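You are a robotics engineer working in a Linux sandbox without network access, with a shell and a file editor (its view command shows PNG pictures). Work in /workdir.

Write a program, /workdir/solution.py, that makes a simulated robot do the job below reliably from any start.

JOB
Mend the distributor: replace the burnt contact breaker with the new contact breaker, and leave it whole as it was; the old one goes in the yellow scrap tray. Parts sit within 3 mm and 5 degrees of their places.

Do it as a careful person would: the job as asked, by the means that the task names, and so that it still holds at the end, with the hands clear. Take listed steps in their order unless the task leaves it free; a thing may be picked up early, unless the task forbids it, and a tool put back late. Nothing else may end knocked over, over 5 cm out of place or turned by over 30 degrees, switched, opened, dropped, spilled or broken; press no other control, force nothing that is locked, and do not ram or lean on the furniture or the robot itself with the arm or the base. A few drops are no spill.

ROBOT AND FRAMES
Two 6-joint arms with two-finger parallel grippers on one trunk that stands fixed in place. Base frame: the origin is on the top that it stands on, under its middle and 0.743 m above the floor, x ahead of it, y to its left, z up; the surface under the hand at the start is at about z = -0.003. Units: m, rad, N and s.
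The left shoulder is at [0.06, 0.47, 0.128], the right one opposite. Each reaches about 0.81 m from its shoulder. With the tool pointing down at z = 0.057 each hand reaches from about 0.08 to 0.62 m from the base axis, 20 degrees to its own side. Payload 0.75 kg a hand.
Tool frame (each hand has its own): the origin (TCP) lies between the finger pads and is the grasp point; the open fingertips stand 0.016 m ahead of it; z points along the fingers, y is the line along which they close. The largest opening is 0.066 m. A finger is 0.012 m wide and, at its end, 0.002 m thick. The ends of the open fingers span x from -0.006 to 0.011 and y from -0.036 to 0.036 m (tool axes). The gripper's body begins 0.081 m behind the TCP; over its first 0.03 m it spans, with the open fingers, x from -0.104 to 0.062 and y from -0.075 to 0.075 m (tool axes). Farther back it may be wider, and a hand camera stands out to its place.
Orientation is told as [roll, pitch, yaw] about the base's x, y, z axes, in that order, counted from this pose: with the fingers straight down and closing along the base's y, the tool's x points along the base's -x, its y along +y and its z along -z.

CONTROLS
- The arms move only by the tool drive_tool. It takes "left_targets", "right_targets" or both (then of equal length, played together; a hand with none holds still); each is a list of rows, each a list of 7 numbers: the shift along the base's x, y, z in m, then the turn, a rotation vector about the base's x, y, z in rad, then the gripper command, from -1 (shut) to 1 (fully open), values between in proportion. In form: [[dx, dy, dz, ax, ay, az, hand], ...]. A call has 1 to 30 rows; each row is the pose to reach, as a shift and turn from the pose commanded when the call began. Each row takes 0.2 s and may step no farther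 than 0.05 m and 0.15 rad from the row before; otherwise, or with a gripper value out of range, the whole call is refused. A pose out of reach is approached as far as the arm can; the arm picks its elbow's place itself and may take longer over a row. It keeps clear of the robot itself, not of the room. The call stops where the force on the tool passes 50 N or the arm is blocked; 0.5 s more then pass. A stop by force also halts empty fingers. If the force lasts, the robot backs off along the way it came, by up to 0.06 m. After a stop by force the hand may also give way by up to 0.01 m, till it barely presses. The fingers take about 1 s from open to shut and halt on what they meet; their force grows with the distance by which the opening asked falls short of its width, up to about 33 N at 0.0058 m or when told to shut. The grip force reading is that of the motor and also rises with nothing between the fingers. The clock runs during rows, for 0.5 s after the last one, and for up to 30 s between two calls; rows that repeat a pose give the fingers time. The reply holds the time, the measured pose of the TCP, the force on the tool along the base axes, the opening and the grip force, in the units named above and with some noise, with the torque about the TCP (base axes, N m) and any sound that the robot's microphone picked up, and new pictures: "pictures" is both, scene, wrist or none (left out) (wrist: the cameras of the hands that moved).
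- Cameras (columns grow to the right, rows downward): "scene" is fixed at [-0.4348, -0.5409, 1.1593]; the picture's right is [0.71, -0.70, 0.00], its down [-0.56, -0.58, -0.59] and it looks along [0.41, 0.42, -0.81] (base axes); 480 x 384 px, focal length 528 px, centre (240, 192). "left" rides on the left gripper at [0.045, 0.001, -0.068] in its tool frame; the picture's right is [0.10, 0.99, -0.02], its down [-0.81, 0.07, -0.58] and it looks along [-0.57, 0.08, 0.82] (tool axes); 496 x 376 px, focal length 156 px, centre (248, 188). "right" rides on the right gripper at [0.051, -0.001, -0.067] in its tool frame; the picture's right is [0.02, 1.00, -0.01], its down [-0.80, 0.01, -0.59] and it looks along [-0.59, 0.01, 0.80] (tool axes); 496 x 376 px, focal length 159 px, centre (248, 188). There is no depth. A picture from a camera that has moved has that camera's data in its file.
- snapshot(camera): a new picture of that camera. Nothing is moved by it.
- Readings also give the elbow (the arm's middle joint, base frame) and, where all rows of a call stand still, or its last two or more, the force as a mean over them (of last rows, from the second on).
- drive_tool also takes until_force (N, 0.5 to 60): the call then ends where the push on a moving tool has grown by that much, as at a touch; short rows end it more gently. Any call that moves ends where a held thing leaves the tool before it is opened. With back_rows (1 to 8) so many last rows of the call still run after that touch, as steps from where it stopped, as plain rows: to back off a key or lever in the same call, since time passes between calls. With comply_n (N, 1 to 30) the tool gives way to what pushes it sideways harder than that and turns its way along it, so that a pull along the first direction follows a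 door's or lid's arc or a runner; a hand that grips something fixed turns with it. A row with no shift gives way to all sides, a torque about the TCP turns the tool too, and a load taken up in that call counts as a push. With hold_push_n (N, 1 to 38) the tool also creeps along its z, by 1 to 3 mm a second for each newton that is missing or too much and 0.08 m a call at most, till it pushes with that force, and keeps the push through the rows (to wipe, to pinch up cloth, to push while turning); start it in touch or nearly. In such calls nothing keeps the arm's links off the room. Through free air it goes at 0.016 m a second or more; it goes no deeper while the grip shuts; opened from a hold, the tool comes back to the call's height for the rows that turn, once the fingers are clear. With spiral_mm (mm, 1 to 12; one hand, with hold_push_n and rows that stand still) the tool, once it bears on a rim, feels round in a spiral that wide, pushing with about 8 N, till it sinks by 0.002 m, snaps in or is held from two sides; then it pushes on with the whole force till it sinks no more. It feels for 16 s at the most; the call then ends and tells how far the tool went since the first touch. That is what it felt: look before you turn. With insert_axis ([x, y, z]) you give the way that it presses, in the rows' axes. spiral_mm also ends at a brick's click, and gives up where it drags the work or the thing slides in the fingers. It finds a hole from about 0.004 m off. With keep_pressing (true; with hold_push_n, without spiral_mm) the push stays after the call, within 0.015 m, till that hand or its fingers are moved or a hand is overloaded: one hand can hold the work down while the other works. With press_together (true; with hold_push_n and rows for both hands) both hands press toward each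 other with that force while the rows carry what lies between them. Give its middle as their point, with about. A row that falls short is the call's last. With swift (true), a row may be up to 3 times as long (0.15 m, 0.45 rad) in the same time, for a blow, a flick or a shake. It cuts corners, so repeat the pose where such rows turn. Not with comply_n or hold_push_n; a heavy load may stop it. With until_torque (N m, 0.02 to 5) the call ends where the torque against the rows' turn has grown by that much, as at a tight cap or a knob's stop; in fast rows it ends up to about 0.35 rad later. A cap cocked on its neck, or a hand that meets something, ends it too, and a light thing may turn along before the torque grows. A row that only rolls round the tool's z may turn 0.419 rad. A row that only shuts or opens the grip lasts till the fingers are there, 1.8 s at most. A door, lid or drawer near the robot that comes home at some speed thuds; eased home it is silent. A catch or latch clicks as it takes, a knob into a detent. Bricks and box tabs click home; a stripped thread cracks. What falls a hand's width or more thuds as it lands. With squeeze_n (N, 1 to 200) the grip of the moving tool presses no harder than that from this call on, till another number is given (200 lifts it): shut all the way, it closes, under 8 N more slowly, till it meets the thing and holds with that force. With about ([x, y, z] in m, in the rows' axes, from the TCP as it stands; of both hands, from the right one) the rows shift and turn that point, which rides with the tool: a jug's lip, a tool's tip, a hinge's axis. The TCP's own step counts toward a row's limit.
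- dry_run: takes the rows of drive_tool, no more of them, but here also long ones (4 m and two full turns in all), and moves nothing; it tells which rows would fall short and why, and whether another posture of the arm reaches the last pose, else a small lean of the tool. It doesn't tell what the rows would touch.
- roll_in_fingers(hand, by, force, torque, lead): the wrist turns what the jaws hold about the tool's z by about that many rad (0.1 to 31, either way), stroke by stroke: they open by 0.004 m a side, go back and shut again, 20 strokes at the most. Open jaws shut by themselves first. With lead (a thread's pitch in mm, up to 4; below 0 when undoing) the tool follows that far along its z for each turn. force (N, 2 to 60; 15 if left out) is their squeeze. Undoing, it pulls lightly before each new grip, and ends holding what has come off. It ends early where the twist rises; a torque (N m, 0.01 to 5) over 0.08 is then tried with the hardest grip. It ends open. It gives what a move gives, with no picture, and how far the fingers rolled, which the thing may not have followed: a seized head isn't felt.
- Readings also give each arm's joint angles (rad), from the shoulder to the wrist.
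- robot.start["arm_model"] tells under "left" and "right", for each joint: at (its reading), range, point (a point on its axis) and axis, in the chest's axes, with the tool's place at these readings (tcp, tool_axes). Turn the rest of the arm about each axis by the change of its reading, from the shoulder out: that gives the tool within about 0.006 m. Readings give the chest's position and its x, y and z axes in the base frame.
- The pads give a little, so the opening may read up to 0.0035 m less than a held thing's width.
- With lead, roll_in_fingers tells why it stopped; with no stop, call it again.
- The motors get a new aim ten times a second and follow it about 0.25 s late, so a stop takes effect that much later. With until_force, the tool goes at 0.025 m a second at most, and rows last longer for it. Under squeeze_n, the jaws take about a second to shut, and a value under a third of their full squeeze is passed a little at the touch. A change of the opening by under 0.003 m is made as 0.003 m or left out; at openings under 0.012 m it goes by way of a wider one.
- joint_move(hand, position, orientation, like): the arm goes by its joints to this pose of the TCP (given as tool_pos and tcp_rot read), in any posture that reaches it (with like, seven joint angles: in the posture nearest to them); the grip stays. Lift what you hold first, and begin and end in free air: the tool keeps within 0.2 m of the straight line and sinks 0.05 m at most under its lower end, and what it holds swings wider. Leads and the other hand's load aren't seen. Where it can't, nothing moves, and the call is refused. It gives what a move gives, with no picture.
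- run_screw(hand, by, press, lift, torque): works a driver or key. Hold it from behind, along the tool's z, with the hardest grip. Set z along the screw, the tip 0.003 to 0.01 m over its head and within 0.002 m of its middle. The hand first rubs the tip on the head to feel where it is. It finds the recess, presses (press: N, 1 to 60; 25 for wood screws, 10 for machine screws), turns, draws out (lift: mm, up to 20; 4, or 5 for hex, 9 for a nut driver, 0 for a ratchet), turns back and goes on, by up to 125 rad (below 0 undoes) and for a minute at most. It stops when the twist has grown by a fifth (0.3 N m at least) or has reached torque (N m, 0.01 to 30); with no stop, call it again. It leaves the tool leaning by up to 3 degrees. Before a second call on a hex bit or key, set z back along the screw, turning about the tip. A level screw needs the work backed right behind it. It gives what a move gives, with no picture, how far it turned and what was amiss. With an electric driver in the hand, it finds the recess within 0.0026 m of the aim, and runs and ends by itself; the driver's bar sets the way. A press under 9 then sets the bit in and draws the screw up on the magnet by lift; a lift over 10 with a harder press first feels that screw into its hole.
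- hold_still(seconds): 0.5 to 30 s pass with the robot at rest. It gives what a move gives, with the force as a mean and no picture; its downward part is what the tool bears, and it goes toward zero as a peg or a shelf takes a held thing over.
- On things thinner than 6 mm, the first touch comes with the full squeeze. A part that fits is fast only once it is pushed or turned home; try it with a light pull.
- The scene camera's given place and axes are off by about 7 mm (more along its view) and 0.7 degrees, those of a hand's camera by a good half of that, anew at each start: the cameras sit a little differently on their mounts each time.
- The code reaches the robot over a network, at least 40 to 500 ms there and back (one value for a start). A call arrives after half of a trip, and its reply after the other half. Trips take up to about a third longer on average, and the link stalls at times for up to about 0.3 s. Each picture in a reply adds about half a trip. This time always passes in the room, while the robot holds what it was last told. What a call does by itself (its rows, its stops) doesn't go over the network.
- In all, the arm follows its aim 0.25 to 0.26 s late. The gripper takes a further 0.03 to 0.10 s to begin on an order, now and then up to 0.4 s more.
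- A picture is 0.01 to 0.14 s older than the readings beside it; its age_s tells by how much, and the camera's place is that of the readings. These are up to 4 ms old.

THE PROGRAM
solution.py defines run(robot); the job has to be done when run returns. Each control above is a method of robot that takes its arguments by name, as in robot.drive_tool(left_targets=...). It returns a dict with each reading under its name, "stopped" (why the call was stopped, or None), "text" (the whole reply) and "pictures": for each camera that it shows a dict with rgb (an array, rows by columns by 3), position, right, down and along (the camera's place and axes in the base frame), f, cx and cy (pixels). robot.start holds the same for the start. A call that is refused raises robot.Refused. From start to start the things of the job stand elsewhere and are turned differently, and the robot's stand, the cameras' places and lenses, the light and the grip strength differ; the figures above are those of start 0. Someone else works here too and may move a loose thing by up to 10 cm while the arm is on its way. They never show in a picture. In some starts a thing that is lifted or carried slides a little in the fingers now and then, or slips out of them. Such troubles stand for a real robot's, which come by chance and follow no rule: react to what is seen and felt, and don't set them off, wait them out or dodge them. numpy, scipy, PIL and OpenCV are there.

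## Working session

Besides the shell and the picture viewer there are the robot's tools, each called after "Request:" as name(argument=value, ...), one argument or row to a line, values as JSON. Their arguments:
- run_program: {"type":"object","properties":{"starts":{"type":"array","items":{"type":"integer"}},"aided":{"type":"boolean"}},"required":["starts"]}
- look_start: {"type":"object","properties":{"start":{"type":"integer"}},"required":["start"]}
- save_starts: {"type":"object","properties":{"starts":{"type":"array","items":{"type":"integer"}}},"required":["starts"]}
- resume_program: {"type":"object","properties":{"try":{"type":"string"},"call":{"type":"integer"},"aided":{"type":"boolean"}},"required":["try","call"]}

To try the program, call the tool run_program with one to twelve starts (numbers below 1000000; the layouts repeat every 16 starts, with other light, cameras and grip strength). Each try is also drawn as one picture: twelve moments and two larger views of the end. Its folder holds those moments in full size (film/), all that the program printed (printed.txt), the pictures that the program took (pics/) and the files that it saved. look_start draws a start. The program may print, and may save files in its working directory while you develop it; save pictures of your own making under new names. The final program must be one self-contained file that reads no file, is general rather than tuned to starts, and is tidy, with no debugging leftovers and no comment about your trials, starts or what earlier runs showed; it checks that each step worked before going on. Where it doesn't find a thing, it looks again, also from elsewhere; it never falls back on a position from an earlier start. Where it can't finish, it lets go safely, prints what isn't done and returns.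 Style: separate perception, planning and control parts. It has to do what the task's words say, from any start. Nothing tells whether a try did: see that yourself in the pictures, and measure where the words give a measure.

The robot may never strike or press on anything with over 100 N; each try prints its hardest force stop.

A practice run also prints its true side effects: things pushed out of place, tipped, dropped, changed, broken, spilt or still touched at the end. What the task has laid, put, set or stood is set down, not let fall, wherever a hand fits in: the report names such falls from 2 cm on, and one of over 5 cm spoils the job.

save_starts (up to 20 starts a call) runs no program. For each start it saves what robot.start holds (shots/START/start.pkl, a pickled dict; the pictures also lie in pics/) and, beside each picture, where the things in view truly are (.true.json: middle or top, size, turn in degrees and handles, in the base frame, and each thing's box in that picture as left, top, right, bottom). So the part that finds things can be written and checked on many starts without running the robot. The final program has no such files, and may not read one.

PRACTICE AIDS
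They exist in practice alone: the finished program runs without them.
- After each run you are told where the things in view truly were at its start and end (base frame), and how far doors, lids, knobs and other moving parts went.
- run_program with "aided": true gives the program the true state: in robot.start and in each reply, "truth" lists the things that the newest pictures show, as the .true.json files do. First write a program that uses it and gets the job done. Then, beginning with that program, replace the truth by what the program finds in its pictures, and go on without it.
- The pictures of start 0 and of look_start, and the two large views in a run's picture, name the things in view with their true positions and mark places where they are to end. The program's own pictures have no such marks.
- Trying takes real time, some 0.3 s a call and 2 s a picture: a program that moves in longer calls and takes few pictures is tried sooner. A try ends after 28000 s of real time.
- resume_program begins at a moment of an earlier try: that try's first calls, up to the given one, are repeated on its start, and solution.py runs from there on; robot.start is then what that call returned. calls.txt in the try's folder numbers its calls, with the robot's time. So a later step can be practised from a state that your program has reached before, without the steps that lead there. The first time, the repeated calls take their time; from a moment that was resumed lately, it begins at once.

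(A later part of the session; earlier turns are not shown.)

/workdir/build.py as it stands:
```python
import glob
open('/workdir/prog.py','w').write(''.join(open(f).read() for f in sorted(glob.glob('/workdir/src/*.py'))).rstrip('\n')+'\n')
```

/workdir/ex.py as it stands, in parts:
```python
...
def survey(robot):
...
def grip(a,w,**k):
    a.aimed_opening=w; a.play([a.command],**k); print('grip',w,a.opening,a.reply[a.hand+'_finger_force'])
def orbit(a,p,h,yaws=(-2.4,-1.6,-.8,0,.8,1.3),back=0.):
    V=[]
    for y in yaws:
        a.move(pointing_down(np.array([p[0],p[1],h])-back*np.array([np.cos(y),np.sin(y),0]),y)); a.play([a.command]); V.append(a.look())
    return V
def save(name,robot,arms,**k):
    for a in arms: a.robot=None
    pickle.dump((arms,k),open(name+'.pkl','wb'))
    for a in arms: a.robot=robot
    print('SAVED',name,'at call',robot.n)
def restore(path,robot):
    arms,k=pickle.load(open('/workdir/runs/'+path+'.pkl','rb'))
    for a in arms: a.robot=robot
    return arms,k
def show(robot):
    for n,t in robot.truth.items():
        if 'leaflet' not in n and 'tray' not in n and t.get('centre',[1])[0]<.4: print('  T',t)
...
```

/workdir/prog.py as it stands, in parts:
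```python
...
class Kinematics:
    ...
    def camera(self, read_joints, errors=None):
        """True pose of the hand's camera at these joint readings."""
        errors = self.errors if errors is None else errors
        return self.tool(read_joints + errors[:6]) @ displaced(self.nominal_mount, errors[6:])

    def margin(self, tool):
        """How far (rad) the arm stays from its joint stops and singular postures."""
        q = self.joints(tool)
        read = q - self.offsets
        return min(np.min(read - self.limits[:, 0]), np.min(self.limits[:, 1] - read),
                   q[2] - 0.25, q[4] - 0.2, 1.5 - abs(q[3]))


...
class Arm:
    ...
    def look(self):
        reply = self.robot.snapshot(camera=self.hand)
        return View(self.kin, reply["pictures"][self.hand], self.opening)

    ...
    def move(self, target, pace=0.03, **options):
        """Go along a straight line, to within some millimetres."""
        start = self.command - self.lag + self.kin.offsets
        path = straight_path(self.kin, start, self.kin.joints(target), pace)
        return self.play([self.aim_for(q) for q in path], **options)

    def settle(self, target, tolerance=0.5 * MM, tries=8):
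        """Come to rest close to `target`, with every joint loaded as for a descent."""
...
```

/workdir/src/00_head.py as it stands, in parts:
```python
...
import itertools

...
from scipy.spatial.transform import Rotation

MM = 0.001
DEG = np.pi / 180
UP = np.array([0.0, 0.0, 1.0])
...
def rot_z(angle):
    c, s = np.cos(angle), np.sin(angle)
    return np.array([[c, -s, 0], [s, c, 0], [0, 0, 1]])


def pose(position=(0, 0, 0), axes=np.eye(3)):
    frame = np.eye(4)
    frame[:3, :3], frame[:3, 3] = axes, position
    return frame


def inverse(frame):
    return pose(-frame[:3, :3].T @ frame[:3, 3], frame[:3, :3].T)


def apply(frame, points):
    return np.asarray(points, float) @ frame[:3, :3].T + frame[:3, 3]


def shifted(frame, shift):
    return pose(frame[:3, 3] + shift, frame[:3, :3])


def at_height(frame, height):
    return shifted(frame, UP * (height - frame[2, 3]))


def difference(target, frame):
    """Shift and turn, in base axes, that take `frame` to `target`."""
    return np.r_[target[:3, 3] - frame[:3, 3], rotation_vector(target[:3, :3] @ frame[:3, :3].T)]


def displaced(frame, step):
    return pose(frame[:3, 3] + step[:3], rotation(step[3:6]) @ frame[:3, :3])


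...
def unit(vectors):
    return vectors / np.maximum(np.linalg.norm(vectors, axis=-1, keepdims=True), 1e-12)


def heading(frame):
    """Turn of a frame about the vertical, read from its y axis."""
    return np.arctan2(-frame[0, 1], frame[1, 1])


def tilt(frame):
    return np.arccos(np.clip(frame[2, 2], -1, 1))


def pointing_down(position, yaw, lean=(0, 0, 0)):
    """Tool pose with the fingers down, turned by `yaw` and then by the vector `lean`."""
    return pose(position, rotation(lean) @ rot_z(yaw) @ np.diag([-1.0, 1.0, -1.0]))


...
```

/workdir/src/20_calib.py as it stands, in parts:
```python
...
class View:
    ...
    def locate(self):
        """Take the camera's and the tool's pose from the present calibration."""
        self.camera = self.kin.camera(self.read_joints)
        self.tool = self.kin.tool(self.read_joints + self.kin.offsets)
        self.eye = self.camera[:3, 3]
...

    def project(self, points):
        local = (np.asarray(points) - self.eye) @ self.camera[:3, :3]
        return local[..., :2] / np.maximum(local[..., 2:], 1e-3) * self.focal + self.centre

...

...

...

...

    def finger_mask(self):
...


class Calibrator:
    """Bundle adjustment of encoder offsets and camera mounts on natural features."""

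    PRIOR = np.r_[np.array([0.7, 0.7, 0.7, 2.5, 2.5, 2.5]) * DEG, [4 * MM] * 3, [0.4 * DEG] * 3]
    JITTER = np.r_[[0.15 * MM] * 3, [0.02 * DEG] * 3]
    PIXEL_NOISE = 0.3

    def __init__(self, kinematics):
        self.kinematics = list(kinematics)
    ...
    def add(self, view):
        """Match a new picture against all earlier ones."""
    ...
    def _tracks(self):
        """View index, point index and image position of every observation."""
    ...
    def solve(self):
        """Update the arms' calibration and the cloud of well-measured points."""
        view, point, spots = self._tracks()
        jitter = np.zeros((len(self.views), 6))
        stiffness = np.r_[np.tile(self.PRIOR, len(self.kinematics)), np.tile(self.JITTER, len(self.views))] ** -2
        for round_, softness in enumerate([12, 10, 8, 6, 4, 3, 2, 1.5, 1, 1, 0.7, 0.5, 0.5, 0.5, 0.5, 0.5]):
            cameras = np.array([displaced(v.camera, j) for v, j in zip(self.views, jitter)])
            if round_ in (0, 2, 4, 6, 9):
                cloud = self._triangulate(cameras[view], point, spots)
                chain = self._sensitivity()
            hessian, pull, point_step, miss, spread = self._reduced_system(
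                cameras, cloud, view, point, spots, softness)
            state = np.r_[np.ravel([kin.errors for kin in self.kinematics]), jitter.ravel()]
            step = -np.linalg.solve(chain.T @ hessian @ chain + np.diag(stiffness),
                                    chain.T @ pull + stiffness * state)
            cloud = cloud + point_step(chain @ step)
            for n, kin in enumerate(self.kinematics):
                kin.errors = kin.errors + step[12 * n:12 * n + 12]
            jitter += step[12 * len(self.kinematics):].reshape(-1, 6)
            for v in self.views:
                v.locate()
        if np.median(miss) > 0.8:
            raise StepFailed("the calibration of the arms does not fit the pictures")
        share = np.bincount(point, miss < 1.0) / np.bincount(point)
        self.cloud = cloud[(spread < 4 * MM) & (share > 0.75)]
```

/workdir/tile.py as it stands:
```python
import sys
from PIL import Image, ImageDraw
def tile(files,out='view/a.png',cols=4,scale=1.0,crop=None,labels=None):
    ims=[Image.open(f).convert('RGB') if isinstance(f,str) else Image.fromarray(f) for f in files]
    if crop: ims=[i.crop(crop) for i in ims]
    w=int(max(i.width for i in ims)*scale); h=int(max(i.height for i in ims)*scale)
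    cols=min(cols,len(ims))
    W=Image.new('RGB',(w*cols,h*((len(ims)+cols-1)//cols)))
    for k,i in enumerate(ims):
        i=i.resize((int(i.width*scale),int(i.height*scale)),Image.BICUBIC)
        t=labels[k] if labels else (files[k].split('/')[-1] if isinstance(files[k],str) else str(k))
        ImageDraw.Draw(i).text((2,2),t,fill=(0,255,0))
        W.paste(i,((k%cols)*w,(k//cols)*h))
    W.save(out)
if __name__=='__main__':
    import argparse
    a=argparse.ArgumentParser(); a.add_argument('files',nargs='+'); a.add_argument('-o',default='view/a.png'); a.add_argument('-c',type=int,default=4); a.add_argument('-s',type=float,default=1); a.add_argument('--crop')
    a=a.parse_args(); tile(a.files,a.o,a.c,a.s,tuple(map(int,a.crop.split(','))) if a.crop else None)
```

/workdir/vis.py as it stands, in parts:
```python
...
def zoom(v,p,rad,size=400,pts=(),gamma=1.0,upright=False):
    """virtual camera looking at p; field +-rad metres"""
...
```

```bash
cd /workdir && sed -i 's/from scipy.spatial.transform import Rotation/from scipy.spatial import ConvexHull\nfrom scipy.spatial.transform import Rotation/' src/00_head.py && cat > src/15_shapes.py <<'EOF'
# ======================================================================================
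# Shapes of the parts and of the fingers, in millimetres
# ======================================================================================

EDGE_SPACING = 1.0
SKIN = 0.15  # rays may graze a solid this deeply without being hidden by it


def line_samples(a, b):
    """Points along a straight edge, with its direction."""
    count = int(np.linalg.norm(b - a) / EDGE_SPACING)
    points = a + np.outer((np.arange(count) + 0.5) / max(count, 1), b - a)
    return np.c_[points, np.tile(unit(b - a), (count, 1))]


class Round:
    """An upright cylinder or cone, perhaps with a bore."""

    def __init__(self, paint, radius, low, high, at=(0, 0), top_radius=None, bore=0):
        self.paint, self.low, self.high, self.bore = paint, low, high, bore
        self.at = np.array(at, float)
        self.radii = radius, top_radius or radius

    def rim(self, radius, height):
        angle = np.linspace(0, 2 * np.pi, int(2 * np.pi * radius / EDGE_SPACING), endpoint=False)
        c, s = np.cos(angle), np.sin(angle)
        return np.c_[self.at + radius * np.c_[c, s], np.full(len(c), height), -s, c, 0 * c]

    def edges(self, eye):
        found = [self.rim(self.radii[1], self.high), self.rim(self.bore, self.high)]
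        if self.high - self.low > 1:
            found.append(self.rim(self.radii[0], self.low))
        towards = eye[:2] - self.at
        flare = (self.radii[1] - self.radii[0]) / (self.high - self.low)
        cosine = (self.radii[0] + flare * (eye[2] - self.low)) / max(np.hypot(*towards), 1e-6)
        for side in (-1, 1) if abs(cosine) < 1 else ():
            angle = np.arctan2(towards[1], towards[0]) + side * np.arccos(cosine)
            out = np.array([np.cos(angle), np.sin(angle)])
            found.append(line_samples(np.r_[self.at + self.radii[0] * out, self.low],
                                      np.r_[self.at + self.radii[1] * out, self.high]))
        return np.vstack(found)

    def entry(self, eye, rays):
        """Multiple of each ray at which it enters the solid; infinite where it misses."""
        start, radius = eye[:2] - self.at, min(self.radii) - SKIN
        a, b = np.sum(rays[:, :2] ** 2, 1) + 1e-12, rays[:, :2] @ start
        half = np.sqrt(np.maximum(b * b - a * (start @ start - radius ** 2), 0))
        ends = (np.array([[self.low + SKIN], [self.high - SKIN]]) - eye[2]) / (rays[:, 2] + 1e-12)
        enter, leave = np.maximum((-b - half) / a, ends.min(0)), np.minimum((half - b) / a, ends.max(0))
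        return np.where((enter < leave) & (leave > 0), enter, np.inf)


class Loft:
    """A convex solid between two outlines with matching corners."""

    def __init__(self, paint, first, second):
        self.paint = paint
        first, second = np.array(first, float), np.array(second, float)
        self.planes = ConvexHull(np.vstack([first, second])).equations
        pairs = [*zip(first, np.roll(first, 1, 0)), *zip(second, np.roll(second, 1, 0)), *zip(first, second)]
        self.samples = np.vstack([line_samples(a, b) for a, b in pairs])

    def edges(self, eye):
        return self.samples

    def entry(self, eye, rays):
        slope = rays @ self.planes[:, :3].T + 1e-12
        reach = -(self.planes[:, :3] @ eye + self.planes[:, 3] + SKIN) / slope
        enter = np.where(slope < 0, reach, -np.inf).max(1)
        leave = np.where(slope > 0, reach, np.inf).min(1)
        return np.where((enter < leave) & (leave > 0), enter, np.inf)


def block(paint, x, y, z):
    corners = [(x[0], y[0]), (x[1], y[0]), (x[1], y[1]), (x[0], y[1])]
    return Loft(paint, *([(*corner, level) for corner in corners] for level in z))


class Thing:
    """Solids at a pose, with a size factor."""

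    def __init__(self, solids, frame, scale=1.0):
        self.solids, self.frame, self.scale = solids, frame, scale

    @property
    def position(self):
        return self.frame[:3, 3]

    def at(self, frame):
        return Thing(self.solids, frame, self.scale)

    def to_world(self, points):
        return apply(self.frame, np.asarray(points, float) * self.scale * MM)

    def to_local(self, points):
        return apply(inverse(self.frame), points) / (self.scale * MM)

    def entries(self, eye, points):
        """For each solid, the share of the way from the eye to each point at which it is met."""
        eye = self.to_local(eye)
        rays = self.to_local(points) - eye
        return np.array([solid.entry(eye, rays) for solid in self.solids])

    def visible_edges(self, view, others=()):
        """Points on the edges that this view shows, and the edges' directions."""
        samples = np.vstack([solid.edges(self.to_local(view.eye)) for solid in self.solids])
        points, directions = self.to_world(samples[:, :3]), samples[:, 3:] @ self.frame[:3, :3].T
        shown = view.contains(points)
        for thing in (self, *others):
            shown[shown] = thing.entries(view.eye, points[shown]).min(0) > 1
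        return points[shown], directions[shown]


FINGER_BLADE = [(8.3, 15, 1.0), (-1.4, 15, 1.0), (-11.5, -56, 14), (25.3, -43, 11.5)]  # x, z, thickness
FINGER_ROOT = [(25.3, -43, 11.5), (-11.5, -56, 14), (-4, -62, 30), (27, -62, 30), (34, -54, 24), (33, -49, 18)]


def finger(outline, side, opening):
    inner = opening / MM / 2
    return Loft("black", [(x, side * inner, z) for x, z, _ in outline],
                [(x, side * (inner + thickness), z) for x, z, thickness in outline])


def fingers(tool, opening, outlines=(FINGER_BLADE, FINGER_ROOT)):
    return Thing([finger(outline, side, opening) for outline in outlines for side in (-1, 1)], tool)


EOF
python3 - <<'EOF'
s=open('/workdir/src/20_calib.py').read()
a=s.index('    def finger_mask'); b=s.index('class Calibrator')
s=s[:a]+'''    def contains(self, points, border=4):
        pixels = self.project(points)
        ahead = (np.asarray(points) - self.eye) @ self.camera[:3, 2] > 0.01
        return ahead & np.all((pixels > border) & (pixels < np.array(self.rgb.shape[1::-1]) - 1 - border), -1)

    def colours(self, pixels):
        """Interpolated colours at an array of rows by columns of pixel positions."""
        pixels = pixels.astype(np.float32)
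        return cv2.remap(self.smooth, pixels[..., 0], pixels[..., 1], cv2.INTER_CUBIC,
                         borderMode=cv2.BORDER_REPLICATE)

    @functools.cached_property
    def smooth(self):
        return cv2.GaussianBlur(self.rgb.astype(np.float32), (0, 0), 0.6)

    def finger_mask(self):
        """Pixels in which the hand's own fingers show, with a margin."""
        height, width = self.rgb.shape[:2]
        grid = np.stack(np.meshgrid(np.arange(2, width, 4), np.arange(2, height, 4)), -1)
        hidden = self.fingers.entries(self.eye, self.eye + self.rays(grid).reshape(-1, 3)).min(0) < 1
        coarse = ndimage.binary_dilation(hidden.reshape(grid.shape[:2]), iterations=3)
        return cv2.resize(np.uint8(coarse), (width, height), interpolation=cv2.INTER_NEAREST) > 0


'''+s[b:]
s=s.replace("        self.eye = self.camera[:3, 3]\n","        self.eye = self.camera[:3, 3]\n        self.fingers = fingers(self.tool, self.opening)\n")
open('/workdir/src/20_calib.py','w').write(s)
EOF
sed -i 's/^import itertools/import functools\nimport itertools/' src/00_head.py
cat > src/30_fit.py <<'EOF'
# ======================================================================================
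# Perception: fitting shapes to pictures
# ======================================================================================

FAINT_EDGE = 5.0  # colour change a pixel at which an edge counts half


def edge_normals(view, points, directions):
    """Pixels of edge points, the edges' normals there, and how long a piece each stands for."""
    pixels = view.project(points)
    along = view.project(points + MM * directions) - pixels
    return pixels, unit(along)[:, ::-1] * [1, -1], np.minimum(np.linalg.norm(along, axis=1) / 1.5, 1)


def edge_profiles(view, pixels, normals, offsets):
    """Contrast across each edge, at these offsets along its normal."""
    spots = pixels[:, None] + np.r_[offsets[0] - 0.5, offsets, offsets[-1] + 0.5][:, None] * normals[:, None]
    along = (normals[:, ::-1] * [0.7, -0.7])[:, None]
    colours = (view.colours(spots - along) + view.colours(spots + along)) / 2
    return np.linalg.norm(colours[:, 2:] - colours[:, :-2], axis=2)


def nearest_edges(view, pixels, normals, reach):
    """Distance to the likeliest edge along each normal, and how far it can be trusted."""
    offsets = np.arange(-np.ceil(2 * reach + 1), np.ceil(2 * reach + 1) + 0.1, 0.5)
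    contrast = edge_profiles(view, pixels, normals, offsets)
    before, here, after = contrast[:, :-2], contrast[:, 1:-1], contrast[:, 2:]
    place = offsets[1:-1] + 0.25 * (after - before) / np.maximum(2 * here - before - after, 1e-6)
    trust = ((here >= before) & (here > after)) * here ** 2 / (here ** 2 + FAINT_EDGE ** 2)
    trust = trust * (0.5 + 0.5 * here / (here + 5 * FAINT_EDGE)) / (1 + (place / reach) ** 2) ** 2
    best = np.arange(len(pixels)), trust.argmax(1)
    return np.clip(place[best], offsets[0], offsets[-1]), trust[best]


def edge_sensitivity(view, points, normals):
    """Pixels by which each point moves along its normal for a metre along each base axis."""
    local = (points - view.eye) @ view.camera[:3, :3]
    in_camera = np.c_[normals, -np.sum(normals * local[:, :2], 1) / local[:, 2]]
    return in_camera * view.focal / local[:, 2:] @ view.camera[:3, :3].T


def fit_edges(thing, views, spread, others=(), reaches=(4, 3, 2, 1.5, 1, 1, 1), prior=None, own_fingers=True):
    """Move a thing until its edges lie on those of the pictures.

    `spread` tells how far it may be from `prior`: shift and turn along the prior's axes,
    and relative size.  Returns the thing and the share of its edges that were found.
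    """
    prior = prior or thing
    axes = block_diag(prior.frame[:3, :3], prior.frame[:3, :3], 1)
    stiffness = axes @ np.diag(np.maximum(spread, 1e-7) ** -2.0) @ axes.T
    found = 0.0
    for reach in reaches:
        hessian = stiffness.copy()
        pull = stiffness @ np.r_[difference(prior.frame, thing.frame), np.log(prior.scale / thing.scale)]
        found, expected = 0.0, 1e-6
        for view in views:
            points, directions = thing.visible_edges(view, [*others, view.fingers] if own_fingers else others)
            if len(points) == 0:
                continue
            pixels, normals, lengths = edge_normals(view, points, directions)
            offsets, trust = nearest_edges(view, pixels, normals, reach)
            by_shift, lever = edge_sensitivity(view, points, normals), points - thing.position
            rows = np.c_[by_shift, np.cross(lever, by_shift), np.sum(lever * by_shift, 1)]
            weighted = rows.T * trust * lengths / reach ** 2
            hessian, pull = hessian + weighted @ rows, pull + weighted @ offsets
            found, expected = found + trust @ lengths, expected + lengths.sum()
        step = np.linalg.solve(hessian, pull)
        thing = Thing(thing.solids, displaced(thing.frame, step), thing.scale * np.exp(step[6]))
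        found /= expected
    return thing, found


def leeway(side, height, lean, turn, size=0.0):
    """Spread for `fit_edges`, from millimetres and degrees."""
    return np.array([side * MM, side * MM, height * MM, lean * DEG, lean * DEG, turn * DEG, size])


EOF
python3 build.py; cat >> vis.py <<'EOF'
def fit_dims(build,dims,free,items,reaches=(2,1.5,1,1,1,1),sig=1.5):
    """items: list of dict(frame,scale,views,others,spread); fits shared dims and poses"""
    import prog
    dims=dict(dims); d0=dict(dims); nf=len(free)
    for reach in reaches:
        n=nf+7*len(items); H=np.zeros((n,n)); g=np.zeros(n); F=E=0
        H[:nf,:nf]=np.eye(nf)/sig**2; g[:nf]=[(d0[k]-dims[k])/sig**2 for k in free]
        S=build(**dims); SD=[build(**{**dims,k:dims[k]+1e-6}) for k in free]
        for i,it in enumerate(items):
            th=Thing(S,it['frame'],it['scale']); idx=np.r_[np.arange(nf),nf+7*i+np.arange(7)]
            H[idx[nf:],idx[nf:]]+=np.maximum(it['spread'],1e-7)**-2.
            for v in it['views']:
                eye=th.to_local(v.eye); sm=np.vstack([s.edges(eye) for s in S]); P=th.to_world(sm[:,:3]); D=sm[:,3:]@th.frame[:3,:3].T
                ok=v.contains(P)
                for o in (th,*it.get('others',()),*([v.fingers] if it.get('fing',1) else [])): ok&=o.entries(v.eye,P).min(0)>1
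                if not ok.any(): continue
                px,nr,ln=edge_normals(v,P[ok],D[ok]); off,tr=nearest_edges(v,px,nr,reach); bs=edge_sensitivity(v,P[ok],nr); lv=P[ok]-th.position
                cols=[]
                for s2 in SD:
                    m=np.vstack([s.edges(eye) for s in s2])
                    cols.append(np.sum((th.to_world(m[:,:3])-P)[ok]*bs,1)/1e-6 if len(m)==len(sm) else np.zeros(ok.sum()))
                J=np.c_[np.array(cols).T.reshape(ok.sum(),nf),bs,np.cross(lv,bs),np.sum(lv*bs,1)]; W=J.T*tr*ln/reach**2
                H[np.ix_(idx,idx)]+=W@J; g[idx]+=W@off; F+=tr@ln; E+=ln.sum()
        st=np.linalg.solve(H,g)
        for j,k in enumerate(free): dims[k]+=st[j]
        for i,it in enumerate(items):
            s=st[nf+7*i:nf+7*i+7]; it['frame']=displaced(it['frame'],s); it['scale']*=np.exp(s[6])
    print('found %.2f'%(F/E),{k:round(float(dims[k]),2) for k in dims})
    return dims
def over(v,things,p,rad,size=400,gamma=.8,upright=True,fing=True):
    return zoom(v,p,rad,size,[t.visible_edges(v,[o for o in things if o is not t]+([v.fingers] if fing else []))[0] for t in things],gamma,upright)
def desc(t): return '%s yaw %.1f tilt %.1f s %.3f'%(t.position/MM,heading(t.frame)/DEG,tilt(t.frame)/DEG,t.scale)
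EOF
cat > t2.py <<'EOF'
from vis import *; from ex import *
def cap(R,h1,r,h2,h3,d,rt,ht,hc,rb):
    S=[Round('cap',R,0,h1),Round('cap',R,h1,h2,top_radius=r),Round('cap',r,h2,h3)]
    for at,h in [((0,0),hc)]+[((a*d,b*d),ht) for a in(-1,1) for b in(-1,1)]:
        S+=[Round('cap',rt,h3,h-.8,at),Round('brass',rb,h-.8,h,at)]
    return S
D=dict(R=35.01,h1=28.01,r=26.01,h2=34.02,h3=55.03,d=12.7,rt=5.51,ht=70.1,hc=78.1,rb=3.51)
arms,k=restore('007_start6/s1',None)
V=k['V0'][:-1]+k['VC']
for v in V: v.locate()
th=Thing(cap(**D),pose([.144,.059,.095]),1.12)
V=[v for v in V if len(th.visible_edges(v,[v.fingers])[0])>400]; print(len(V))
it=dict(frame=th.frame,scale=1.12,views=V,spread=leeway(5,5,2,5,0))
D=fit_dims(cap,D,list(D),[it],reaches=(4,3,3,2,2,1.5,1,1,1,1),sig=3)
th=Thing(cap(**D),it['frame'],it['scale']); print(desc(th))
V.sort(key=lambda v:unit(v.eye-th.position)[2])
tile([over(v,[th],th.position+UP*.04,.065) for v in V[:3]+[k['V0'][2]]])
EOF
python3 t2.py
```

```text
33
found 0.52 {'R': 35.8, 'h1': 30.99, 'r': 27.14, 'h2': 32.04, 'h3': 54.83, 'd': 13.72, 'rt': 5.89, 'ht': 69.96, 'hc': 77.4, 'rb': 3.68}
[144.49  58.95  97.38] yaw 0.1 tilt 0.5 s 1.120
```

View /workdir/view/a.png

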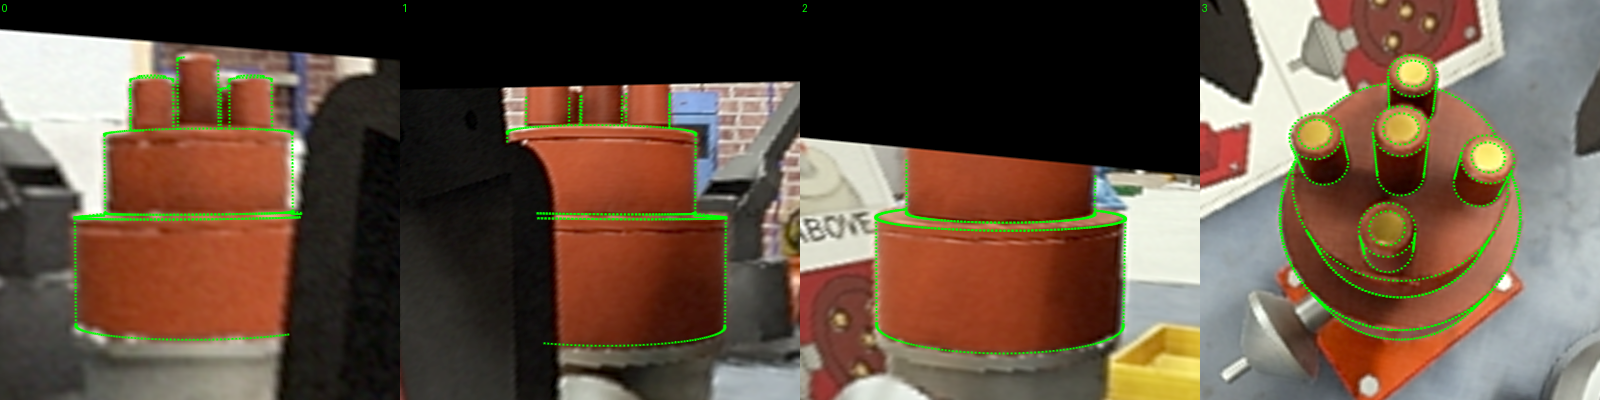

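```bash
cd /workdir && python3 - <<'EOF'
s=open('/workdir/src/15_shapes.py').read()
s=s.replace('FINGER_BLADE = [','''TOWERS = [((0, 0), 77.4)] + [((13.7 * a, 13.7 * b), 70.0) for a in (-1, 1) for b in (-1, 1)]
CAP = ([Round("cap", 35.8, 0, 31.5), Round("cap", 27.1, 31.5, 54.8)]
       + [Round("cap", 5.9, 54.8, top - 0.8, at) for at, top in TOWERS]
       + [Round("brass", 3.7, top - 0.8, top, at) for at, top in TOWERS])

FINGER_BLADE = [''')
s=s.replace("[(25.3, -43, 11.5), (-11.5, -56, 14), (-4, -62, 30), (27, -62, 30), (34, -54, 24), (33, -49, 18)]","[(25.3, -43, 11.5), (-11.5, -56, 14), (-11, -75, 30), (27, -75, 30), (34, -54, 24), (33, -49, 18)]")
open('/workdir/src/15_shapes.py','w').write(s)
EOF
python3 build.py
cat > solution.py <<'EOF'
import sys; sys.path.insert(0,'/workdir')
from ex import *
@wrap_run
def run(robot):
    A,B,cal=survey(robot)
    t=robot.truth['distributor cap']; c=np.array(t['centre']); foot,top=t['foot_top_z']; s=t['size'][0]/.075; table=robot.truth['distributor leaflet']['foot_top_z'][0]
    A.move(pointing_down([.12,.2,.26],-1))
    V0=orbit(A,c,top+.035,(-2.4,-1.6,-.8,0))
    cap,f=fit_edges(Thing(CAP,pose([c[0],c[1],foot],rot_z((t['yaw']+90)*DEG)),s),V0+cal.views,leeway(5,5,.01,5,.02)); print(cap.position/MM,cap.scale,s,f)
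    table+=cap.position[2]-foot; c=cap.position
    G=pointing_down(cap.to_world([3.4,0,50]),0)
    A.move(at_height(G,top+.03)); A.settle(shifted(G,UP*.026)); A.move(G,pace=.003); V0.append(A.look()); print(difference(A.tool,G)*1000)
    grip(A,0); V0.append(A.look())
    pull(A,.018)
    A.move(shifted(G,UP*.08),pace=.01); VH=[A.look()]; show(robot)
    P=pointing_down([.13,.27,table+.05*s],0)
    A.move(at_height(P,G[2,3]+.08)); assert A.opening>.03; A.move(shifted(P,UP*.03)); A.settle(shifted(P,UP*.006)); pull(A,-.012,.002); VH.append(A.look()); show(robot)
    grip(A,.066); A.move(at_height(P,.22)); 
    A.move(pointing_down([c[0],c[1],.22],-1.6))
    V1=orbit(A,c,top+.0)
    show(robot)
    save('s1',robot,(A,B),V0=V0,V1=V1,VH=VH,VC=cal.views,cloud=cal.cloud,truth=robot.truth,cap=cap,table=table)
EOF
```

```text
(no output)
```

Request:
run_program(
  starts=[6,13],
  aided=true,
)

```text
start 6: the program ran to its end; ended at 188 s after 156 calls; force stops 0; side effects: the hand isn't clear of ds rotor; picture: runs/008_start6/film.png
truly, at the start (base frame, m): distributor cap middle [0.143, 0.056, 0.14], turned -90.0 degrees; yellow scrap tray top [0.139, -0.22, 0.002], turned -91.0 degrees; distributor leaflet middle [0.336, 0.087, 0.122], turned -95.0 degrees; scrap tray middle [0.139, -0.22, 0.01], turned -91.0 degrees; mainshaft leaflet middle [0.606, 0.055, 0.122], turned 91.0 degrees
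truly, at the end (base frame, m): contact breaker middle [0.045, 0.059, 0.007], turned 3.0 degrees; dust shield middle [0.143, 0.056, 0.112], turned -90.0 degrees; rotor arm middle [0.142, 0.05, 0.139], turned -90.0 degrees; distributor cap middle [0.126, 0.268, 0.041], turned -91.0 degrees; yellow scrap tray top [0.139, -0.22, 0.002], turned -91.0 degrees; distributor leaflet middle [0.336, 0.087, 0.122], turned -95.0 degrees; scrap tray middle [0.139, -0.22, 0.01], turned -91.0 degrees
None real 104 s

start 13: the program ran to its end; ended at 240 s after 157 calls; force stops 0; side effects: the hand isn't clear of ds rotor; picture: runs/008_start13/film.png
truly, at the start (base frame, m): contact breaker middle [0.076, -0.092, 0.001], turned -20.0 degrees; distributor cap middle [0.143, 0.07, 0.122], turned -95.0 degrees; yellow scrap tray top [0.087, -0.174, -0.004], turned 10.0 degrees; distributor leaflet middle [0.369, 0.166, 0.119], turned -93.0 degrees; scrap tray middle [0.087, -0.174, 0.004], turned 10.0 degrees; mainshaft leaflet middle [0.578, 0.032, 0.119], turned 85.0 degrees
truly, at the end (base frame, m): contact breaker middle [0.076, -0.092, 0.001], turned -20.0 degrees; dust shield middle [0.143, 0.07, 0.097], turned -95.0 degrees; rotor arm middle [0.143, 0.065, 0.122], turned -95.0 degrees; distributor cap middle [0.129, 0.27, 0.032], turned -95.0 degrees; yellow scrap tray top [0.087, -0.174, -0.004], turned 10.0 degrees; distributor leaflet middle [0.369, 0.166, 0.119], turned -93.0 degrees; scrap tray middle [0.087, -0.174, 0.004], turned 10.0 degrees; mainshaft leaflet middle [0.578, 0.032, 0.119], turned 85.0 degrees
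None real 122 s
```

```bash
cd /workdir; grep -v "'contact breaker" runs/008_start6/out.txt | cut -c1-170; tail -7 runs/008_start13/out.txt; python3 -c "
from vis import *; from ex import *
I=[]
for s in (6,13):
  arms,k=restore(f'008_start{s}/s1',None)
  I+=[zoom(v,k['cap'].to_world([0,0,25]),.05,upright=True,gamma=.7) for v in k['V1'][:5] if v is not k['V1'][2]]
tile(I)"
```

```text
[-0.28 -0.56  0.27  2.54  0.36 -0.52] [-0.73 -3.50  8.46] [-0.23 -0.06  0.02]
[ 0.06 -0.68  0.05  2.09 -2.15  2.41] [-1.28 -2.69  0.97] [ 0.13 -0.21  0.08]
[143.49  58.88  97.16] 1.1180588730186412 1.12 0.5048610533393186
   settle 0 [ 2.34 -2.89 -4.76] [ 0.63  0.69 -0.23]
   settle 1 [0.38 0.60 0.84] [-0.10  0.05  0.13]
   settle 2 [-0.22  0.09  1.05] [-0.09  0.05  0.02]
   settle 3 [ 0.08  0.08 -0.43] [ 0.01 -0.07  0.12]
[-0.06  0.78 -0.05 -0.28 -0.30 -5.93]
grip 0 0.0605 29.9
pull 3.0 [ 0.01 -0.00  0.01  1.99 -0.03  0.02] [-0.70  4.50 -3.90] 0.0605 [-0.65 -1.91 -7.97  1.51  8.87 -4.81]
pull 6.0 [ 0.02 -0.10  0.23  8.99  0.85  0.14] [-1.00  3.50 -6.40] 0.0605 [-0.36 -8.47 -8.04  0.91  8.47 -4.27]
   #119 t=146.3 drive_tool: heard: pop
pull 9.000000000000002 [-0.15  0.21  2.53 15.93  2.69  2.51] [ 0.30 -0.50 -2.60] 0.0605 [ -0.28 -12.34  -4.91   1.28   2.03  -1.87]
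pull 12.0 [-0.25  0.31  3.13 16.01  2.68  0.59] [ 0.00  0.00 -3.90] 0.0605 [ -0.09 -13.15 -11.84   1.24   9.71  -3.59]
pull 15.0 [-0.44  0.63  5.12 19.06  4.59  0.87] [-0.10 -0.90 -4.70] 0.0605 [ -0.39 -14.55 -13.28   2.50   9.17  -3.80]
  T {'name': 'distributor cap', 'centre': [0.143, 0.055, 0.208], 'size': [0.084, 0.084, 0.088], 'yaw': -90.0, 'tilt': 1, 'foot_top_z': [0.164, 0.252]}
   settle 0 [ 0.38 -1.25 -4.67] [ 0.05 -0.14 -0.33]
   settle 1 [ 0.65  0.28 -0.52] [0.34 0.23 0.23]
   settle 2 [ 0.11  0.18 -0.46] [-0.11  0.23  0.12]
pull 2.0 [-0.04  0.48 -2.00 -0.04  0.22 -0.31] [-0.80 -1.00  2.30] 0.0605 [-0.77  1.65 -1.42  0.27 -0.27 -1.24]
pull 4.0 [-0.17  0.76 -3.70 -0.09  0.40 -0.58] [-1.00 -1.10  1.80] 0.0605 [-0.80  3.52 -1.80  0.51 -1.75 -1.68]
pull 6.0 [-0.62  0.63 -6.19 -0.24  0.66 -0.98] [-0.50 -1.00  2.70] 0.0605 [ 1.13  2.34 -2.81  0.87  0.49 -0.36]
pull 8.0 [-0.24  0.53 -6.69 -1.13  0.78 -3.06] [-0.90  0.90 10.40] 0.0605 [-0.78  6.07  0.12  1.39 -5.36 -4.69]
pull 10.0 [ 0.33  0.23 -7.68 -1.09  0.93 -3.23] [-1.90  3.10 17.30] 0.0605 [-2.96  7.06  3.45  1.57 -9.75 -7.17]
pull 12.0 [ 0.31  0.23 -7.89 -3.11  0.97 -2.27] [-2.70  7.40 26.00] 0.0605 [ -3.55  13.25   5.48   2.49 -16.07  -7.38]
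  T {'name': 'distributor cap', 'centre': [0.127, 0.267, 0.041], 'size': [0.084, 0.084, 0.088], 'yaw': -90.0, 'tilt': 0, 'foot_top_z': [-0.002, 0.085]}
grip 0.066 0.0657 0.1
  T {'name': 'distributor cap', 'centre': [0.126, 0.268, 0.041], 'size': [0.084, 0.084, 0.088], 'yaw': -91.0, 'tilt': 0, 'foot_top_z': [-0.002, 0.085]}
  T {'name': 'dust shield', 'centre': [0.143, 0.056, 0.112], 'size': [0.062, 0.062, 0.025], 'yaw': -90.0, 'tilt': 0, 'foot_top_z': [0.1, 0.125]}
  T {'name': 'rotor arm', 'centre': [0.142, 0.05, 0.139], 'size': [0.037, 0.025, 0.022], 'yaw': -90.0, 'tilt': 0, 'foot_top_z': [0.128, 0.15]}
SAVED s1 at call 156
  T {'name': 'distributor cap', 'centre': [0.129, 0.269, 0.032], 'size': [0.077, 0.077, 0.081], 'yaw': -95.0, 'tilt': 0, 'foot_top_z': [-0.008, 0.072]}
grip 0.066 0.0649 0.0
  T {'name': 'contact breaker', 'centre': [0.076, -0.092, 0.001], 'size': [0.027, 0.012, 0.017], 'yaw': -20.0, 'tilt': 0, 'foot_top_z': [-0.008, 0.009]}
  T {'name': 'distributor cap', 'centre': [0.129, 0.27, 0.032], 'size': [0.077, 0.077, 0.081], 'yaw': -95.0, 'tilt': 0, 'foot_top_z': [-0.008, 0.072]}
  T {'name': 'dust shield', 'centre': [0.143, 0.07, 0.097], 'size': [0.057, 0.057, 0.023], 'yaw': -95.0, 'tilt': 0, 'foot_top_z': [0.086, 0.109]}
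  T {'name': 'rotor arm', 'centre': [0.143, 0.065, 0.122], 'size': [0.034, 0.023, 0.021], 'yaw': -95.0, 'tilt': 0, 'foot_top_z': [0.112, 0.132]}
SAVED s1 at call 157
```

View /workdir/view/a.png

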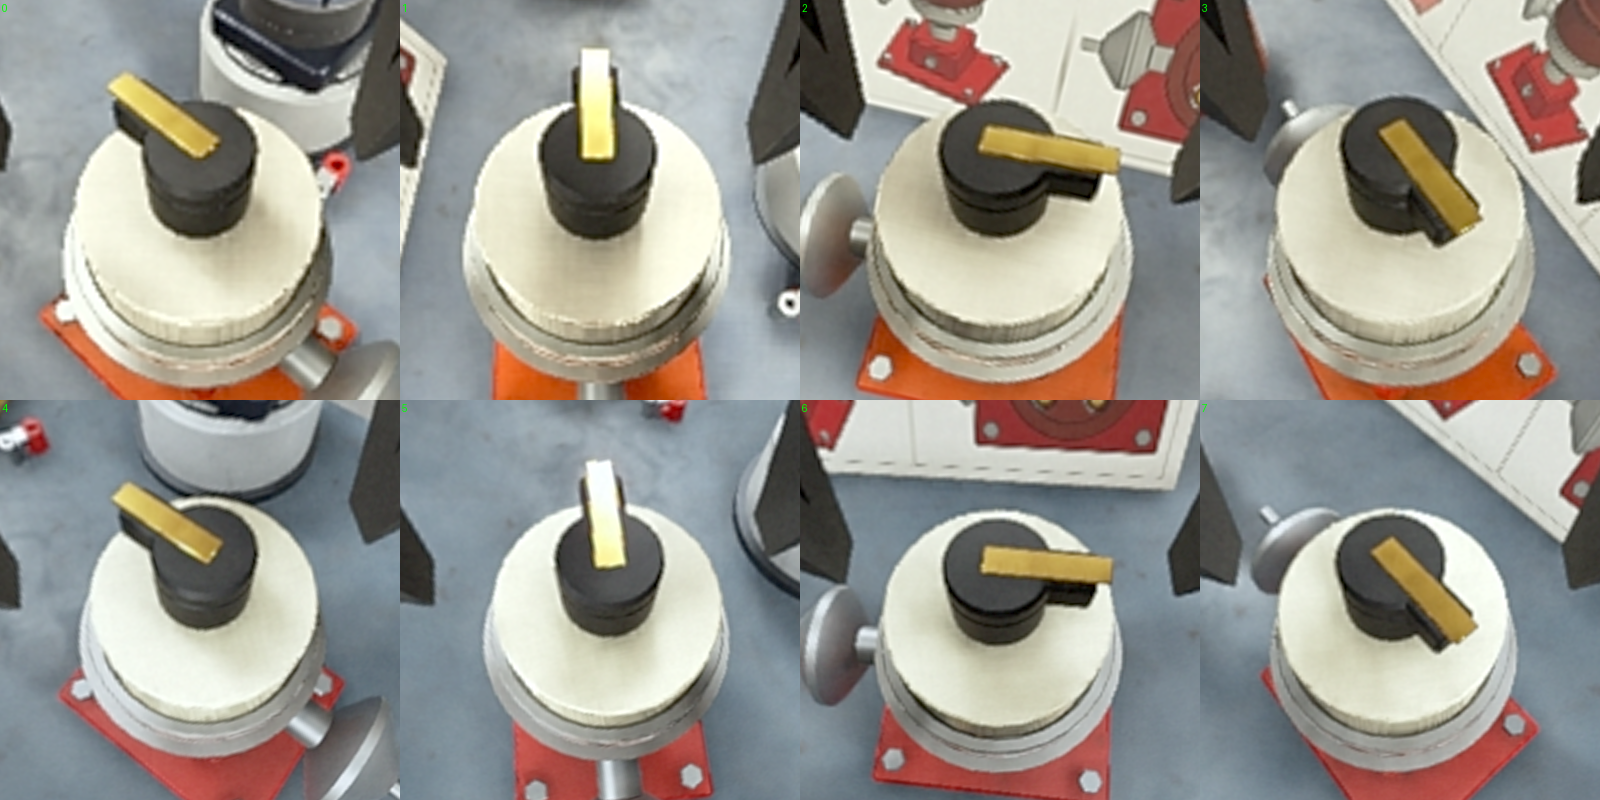

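```bash
cd /workdir && cat > t3.py <<'EOF'
from vis import *; from ex import *
def rotor(r,h,a1,aw,az,s0,s1,sw,sh):
    return [Round('black',r,0,h),block('black',(8,a1),(-aw,aw),(az,h)),block('brass',(s0,s1),(-sw,sw),(h,sh))]
def shield(r,h): return [Round('cream',r,0,h)]
DR=dict(r=10.51,h=18.51,a1=19.02,aw=4.03,az=10.04,s0=-2.5,s1=22.1,sw=2.55,sh=19.6)
DS=dict(r=26.51,h=22.1)
I=[];IR=[];IS=[]
for s in (6,13):
    arms,k=restore(f'008_start{s}/s1',None); c=k['cap']; c=c.at(c.frame@pose(axes=rot_z(-np.pi/2)))
    r=Thing(rotor(**DR),shifted(c.frame,UP*.0285*c.scale),c.scale)
    IR.append(dict(frame=r.frame,scale=c.scale,views=k['V1'],spread=leeway(2,2,.01,2,0),c=c))
    IS.append(dict(frame=shifted(c.frame,UP*.0036*c.scale),scale=c.scale,views=k['V1'],spread=leeway(2,2,.01,.01,0),others=[r]))
DR=fit_dims(rotor,DR,list(DR),IR); DS=fit_dims(shield,DS,['r'],IS)
for a,b in zip(IR,IS):
    T=[Thing(rotor(**DR),a['frame'],a['scale']),Thing(shield(**DS),b['frame'],b['scale'])]
    for t in T: print(desc(t),a['c'].to_local(t.position))
    I+=[over(v,T,T[0].position,.045) for v in (a['views'][0],a['views'][3])]
tile(I)
EOF
python3 t3.py
```

```text
found 0.41 {'r': 10.73, 'h': 18.95, 'a1': 19.23, 'aw': 4.21, 'az': 10.62, 's0': -2.54, 's1': 21.98, 'sw': 2.68, 'sh': 19.88}
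found 0.44 {'r': 26.98, 'h': 22.1}
[143.70  59.23 128.74] yaw -90.2 tilt 0.0 s 1.118 [-0.32  0.20 28.24]
[143.85  59.10 101.56] yaw -89.9 tilt 0.0 s 1.118 [-0.20  0.32  3.93]
[139.84  70.76 112.21] yaw -92.2 tilt 0.0 s 1.021 [ 0.03 -1.12 28.47]
[140.23  70.72  86.11] yaw -95.2 tilt 0.0 s 1.021 [ 0.03 -0.73  2.92]
```

View /workdir/view/a.png

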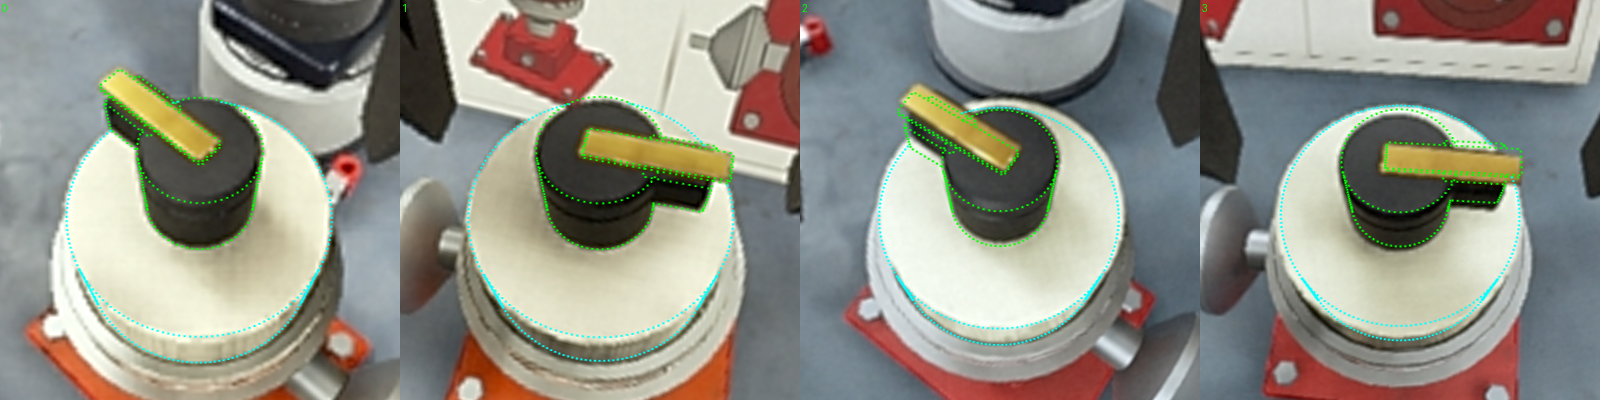

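```bash
cd /workdir && sed -i 's/^        share = np.bincount(point, miss < 1.0)/        self.jitter = jitter\n&/' src/20_calib.py && python3 build.py && cat > t4.py <<'EOF'
from vis import *; from ex import *
for s in (13,6):
    arms,k=restore(f'008_start{s}/s1',None)
    print(arms[0].kin.errors[:6]/DEG,arms[0].kin.errors[6:9]/MM)
    cal=Calibrator([a.kin for a in arms]); cal.JITTER=cal.JITTER*4
    for v in k['VC']+k['V0']+k['V1']: cal.add(v)
    cal.solve(); print(arms[0].kin.errors[:6]/DEG,arms[0].kin.errors[6:9]/MM)
    vi,_,_=cal._tracks()
    for i,(v,j) in enumerate(zip(cal.views,cal.jitter)):
        if v.kin is arms[0].kin and (s==13 or i>29): print(i,(vi==i).sum(),j[:3]/MM,j[3:]/DEG)
    c,f=fit_edges(k['cap'],k['V0'][:4]+k['VC'],leeway(5,5,1,5,.02)); print(desc(c),f)
EOF
python3 t4.py
```

```text
[ 0.11  0.07 -0.39 -0.02  2.13  1.93] [-0.02  0.69  5.53]
[ 0.09 -0.04 -0.17 -0.03  1.90  1.92] [-0.36  0.59  5.77]
15 99 [0.11 0.06 0.18] [-0.02  0.06 -0.05]
16 134 [ 0.02 -0.15 -0.04] [-0.03  0.06 -0.01]
17 97 [-0.08  0.10 -0.43] [ 0.01 -0.03 -0.00]
18 94 [ 0.09  0.03 -0.15] [0.05 0.04 0.01]
19 151 [-0.07 -0.33 -0.62] [ 0.03 -0.02  0.05]
20 33 [ 0.48 -0.27 -0.03] [0.04 0.01 0.03]
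21 100 [-0.04  0.34 -0.08] [ 0.03 -0.00 -0.02]
22 76 [-0.28  0.09 -0.36] [-0.02 -0.06  0.01]
23 94 [0.08 0.02 0.30] [-0.02  0.01 -0.02]
24 180 [0.11 0.24 0.11] [ 0.00  0.02 -0.05]
25 63 [-0.30 -0.36  0.45] [-0.07 -0.07  0.05]
26 2 [-0.16 -0.19  0.15] [-0.02  0.00 -0.01]
27 0 [0.00 0.00 0.00] [0.00 0.00 0.00]
28 91 [ 0.05 -0.09  0.05] [ 0.02 -0.03 -0.02]
29 125 [ 0.22 -0.31  0.01] [ 0.04  0.02 -0.03]
30 33 [-0.34  0.12  0.20] [ 0.03 -0.01  0.03]
31 102 [-0.01  0.43 -0.20] [-0.03 -0.01 -0.01]
32 77 [-0.00  0.32 -0.14] [-0.03 -0.02  0.03]
33 153 [ 0.05 -0.16 -0.06] [0.02 0.04 0.01]
34 117 [ 0.13 -0.01  0.03] [0.03 0.00 0.01]
35 114 [0.01 0.19 0.17] [0.01 0.03 0.00]
36 33 [-0.14  0.15 -0.17] [-0.08 -0.01 -0.05]
37 75 [0.06 0.25 0.06] [-0.05  0.01  0.00]
38 64 [-0.25 -0.01  0.26] [-0.03 -0.05  0.05]
39 141 [0.19 0.16 0.10] [-0.04  0.01 -0.02]
40 97 [0.04 0.06 0.16] [-0.01  0.02 -0.01]
41 32 [ 0.01  0.09 -0.15] [ 0.00 -0.05 -0.01]
[138.74  70.90  83.62] yaw -5.0 tilt 0.3 s 1.026 0.43072783296293576
[-0.28 -0.56  0.27  2.54  0.36 -0.52] [-0.73 -3.50  8.46]
[-0.28 -0.55  0.31  2.55  0.30 -0.56] [-0.80 -3.63  8.51]
30 87 [-0.20 -0.04 -0.11] [ 0.01 -0.04  0.02]
31 146 [ 0.00 -0.00 -0.23] [-0.02  0.02  0.02]
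32 166 [ 0.28  0.11 -0.15] [0.01 0.01 0.01]
33 204 [-0.22 -0.14  0.03] [0.00 0.01 0.04]
34 205 [ 0.33 -0.03 -0.06] [-0.00  0.01 -0.01]
35 212 [-0.12  0.07  0.13] [-0.03 -0.02 -0.01]
36 69 [-0.04  0.24  0.23] [-0.04  0.03 -0.03]
37 130 [-0.15 -0.07 -0.11] [-0.05  0.01 -0.02]
38 139 [ 0.15 -0.18 -0.31] [-0.00 -0.03 -0.02]
39 229 [ 0.25 -0.08  0.16] [-0.04  0.03 -0.01]
40 106 [-0.06 -0.29 -0.04] [ 0.05 -0.03  0.01]
41 71 [-0.20 -0.20  0.21] [ 0.05 -0.05  0.05]
[144.03  58.88  97.34] yaw 0.1 tilt 0.5 s 1.118 0.5207085388979372
```

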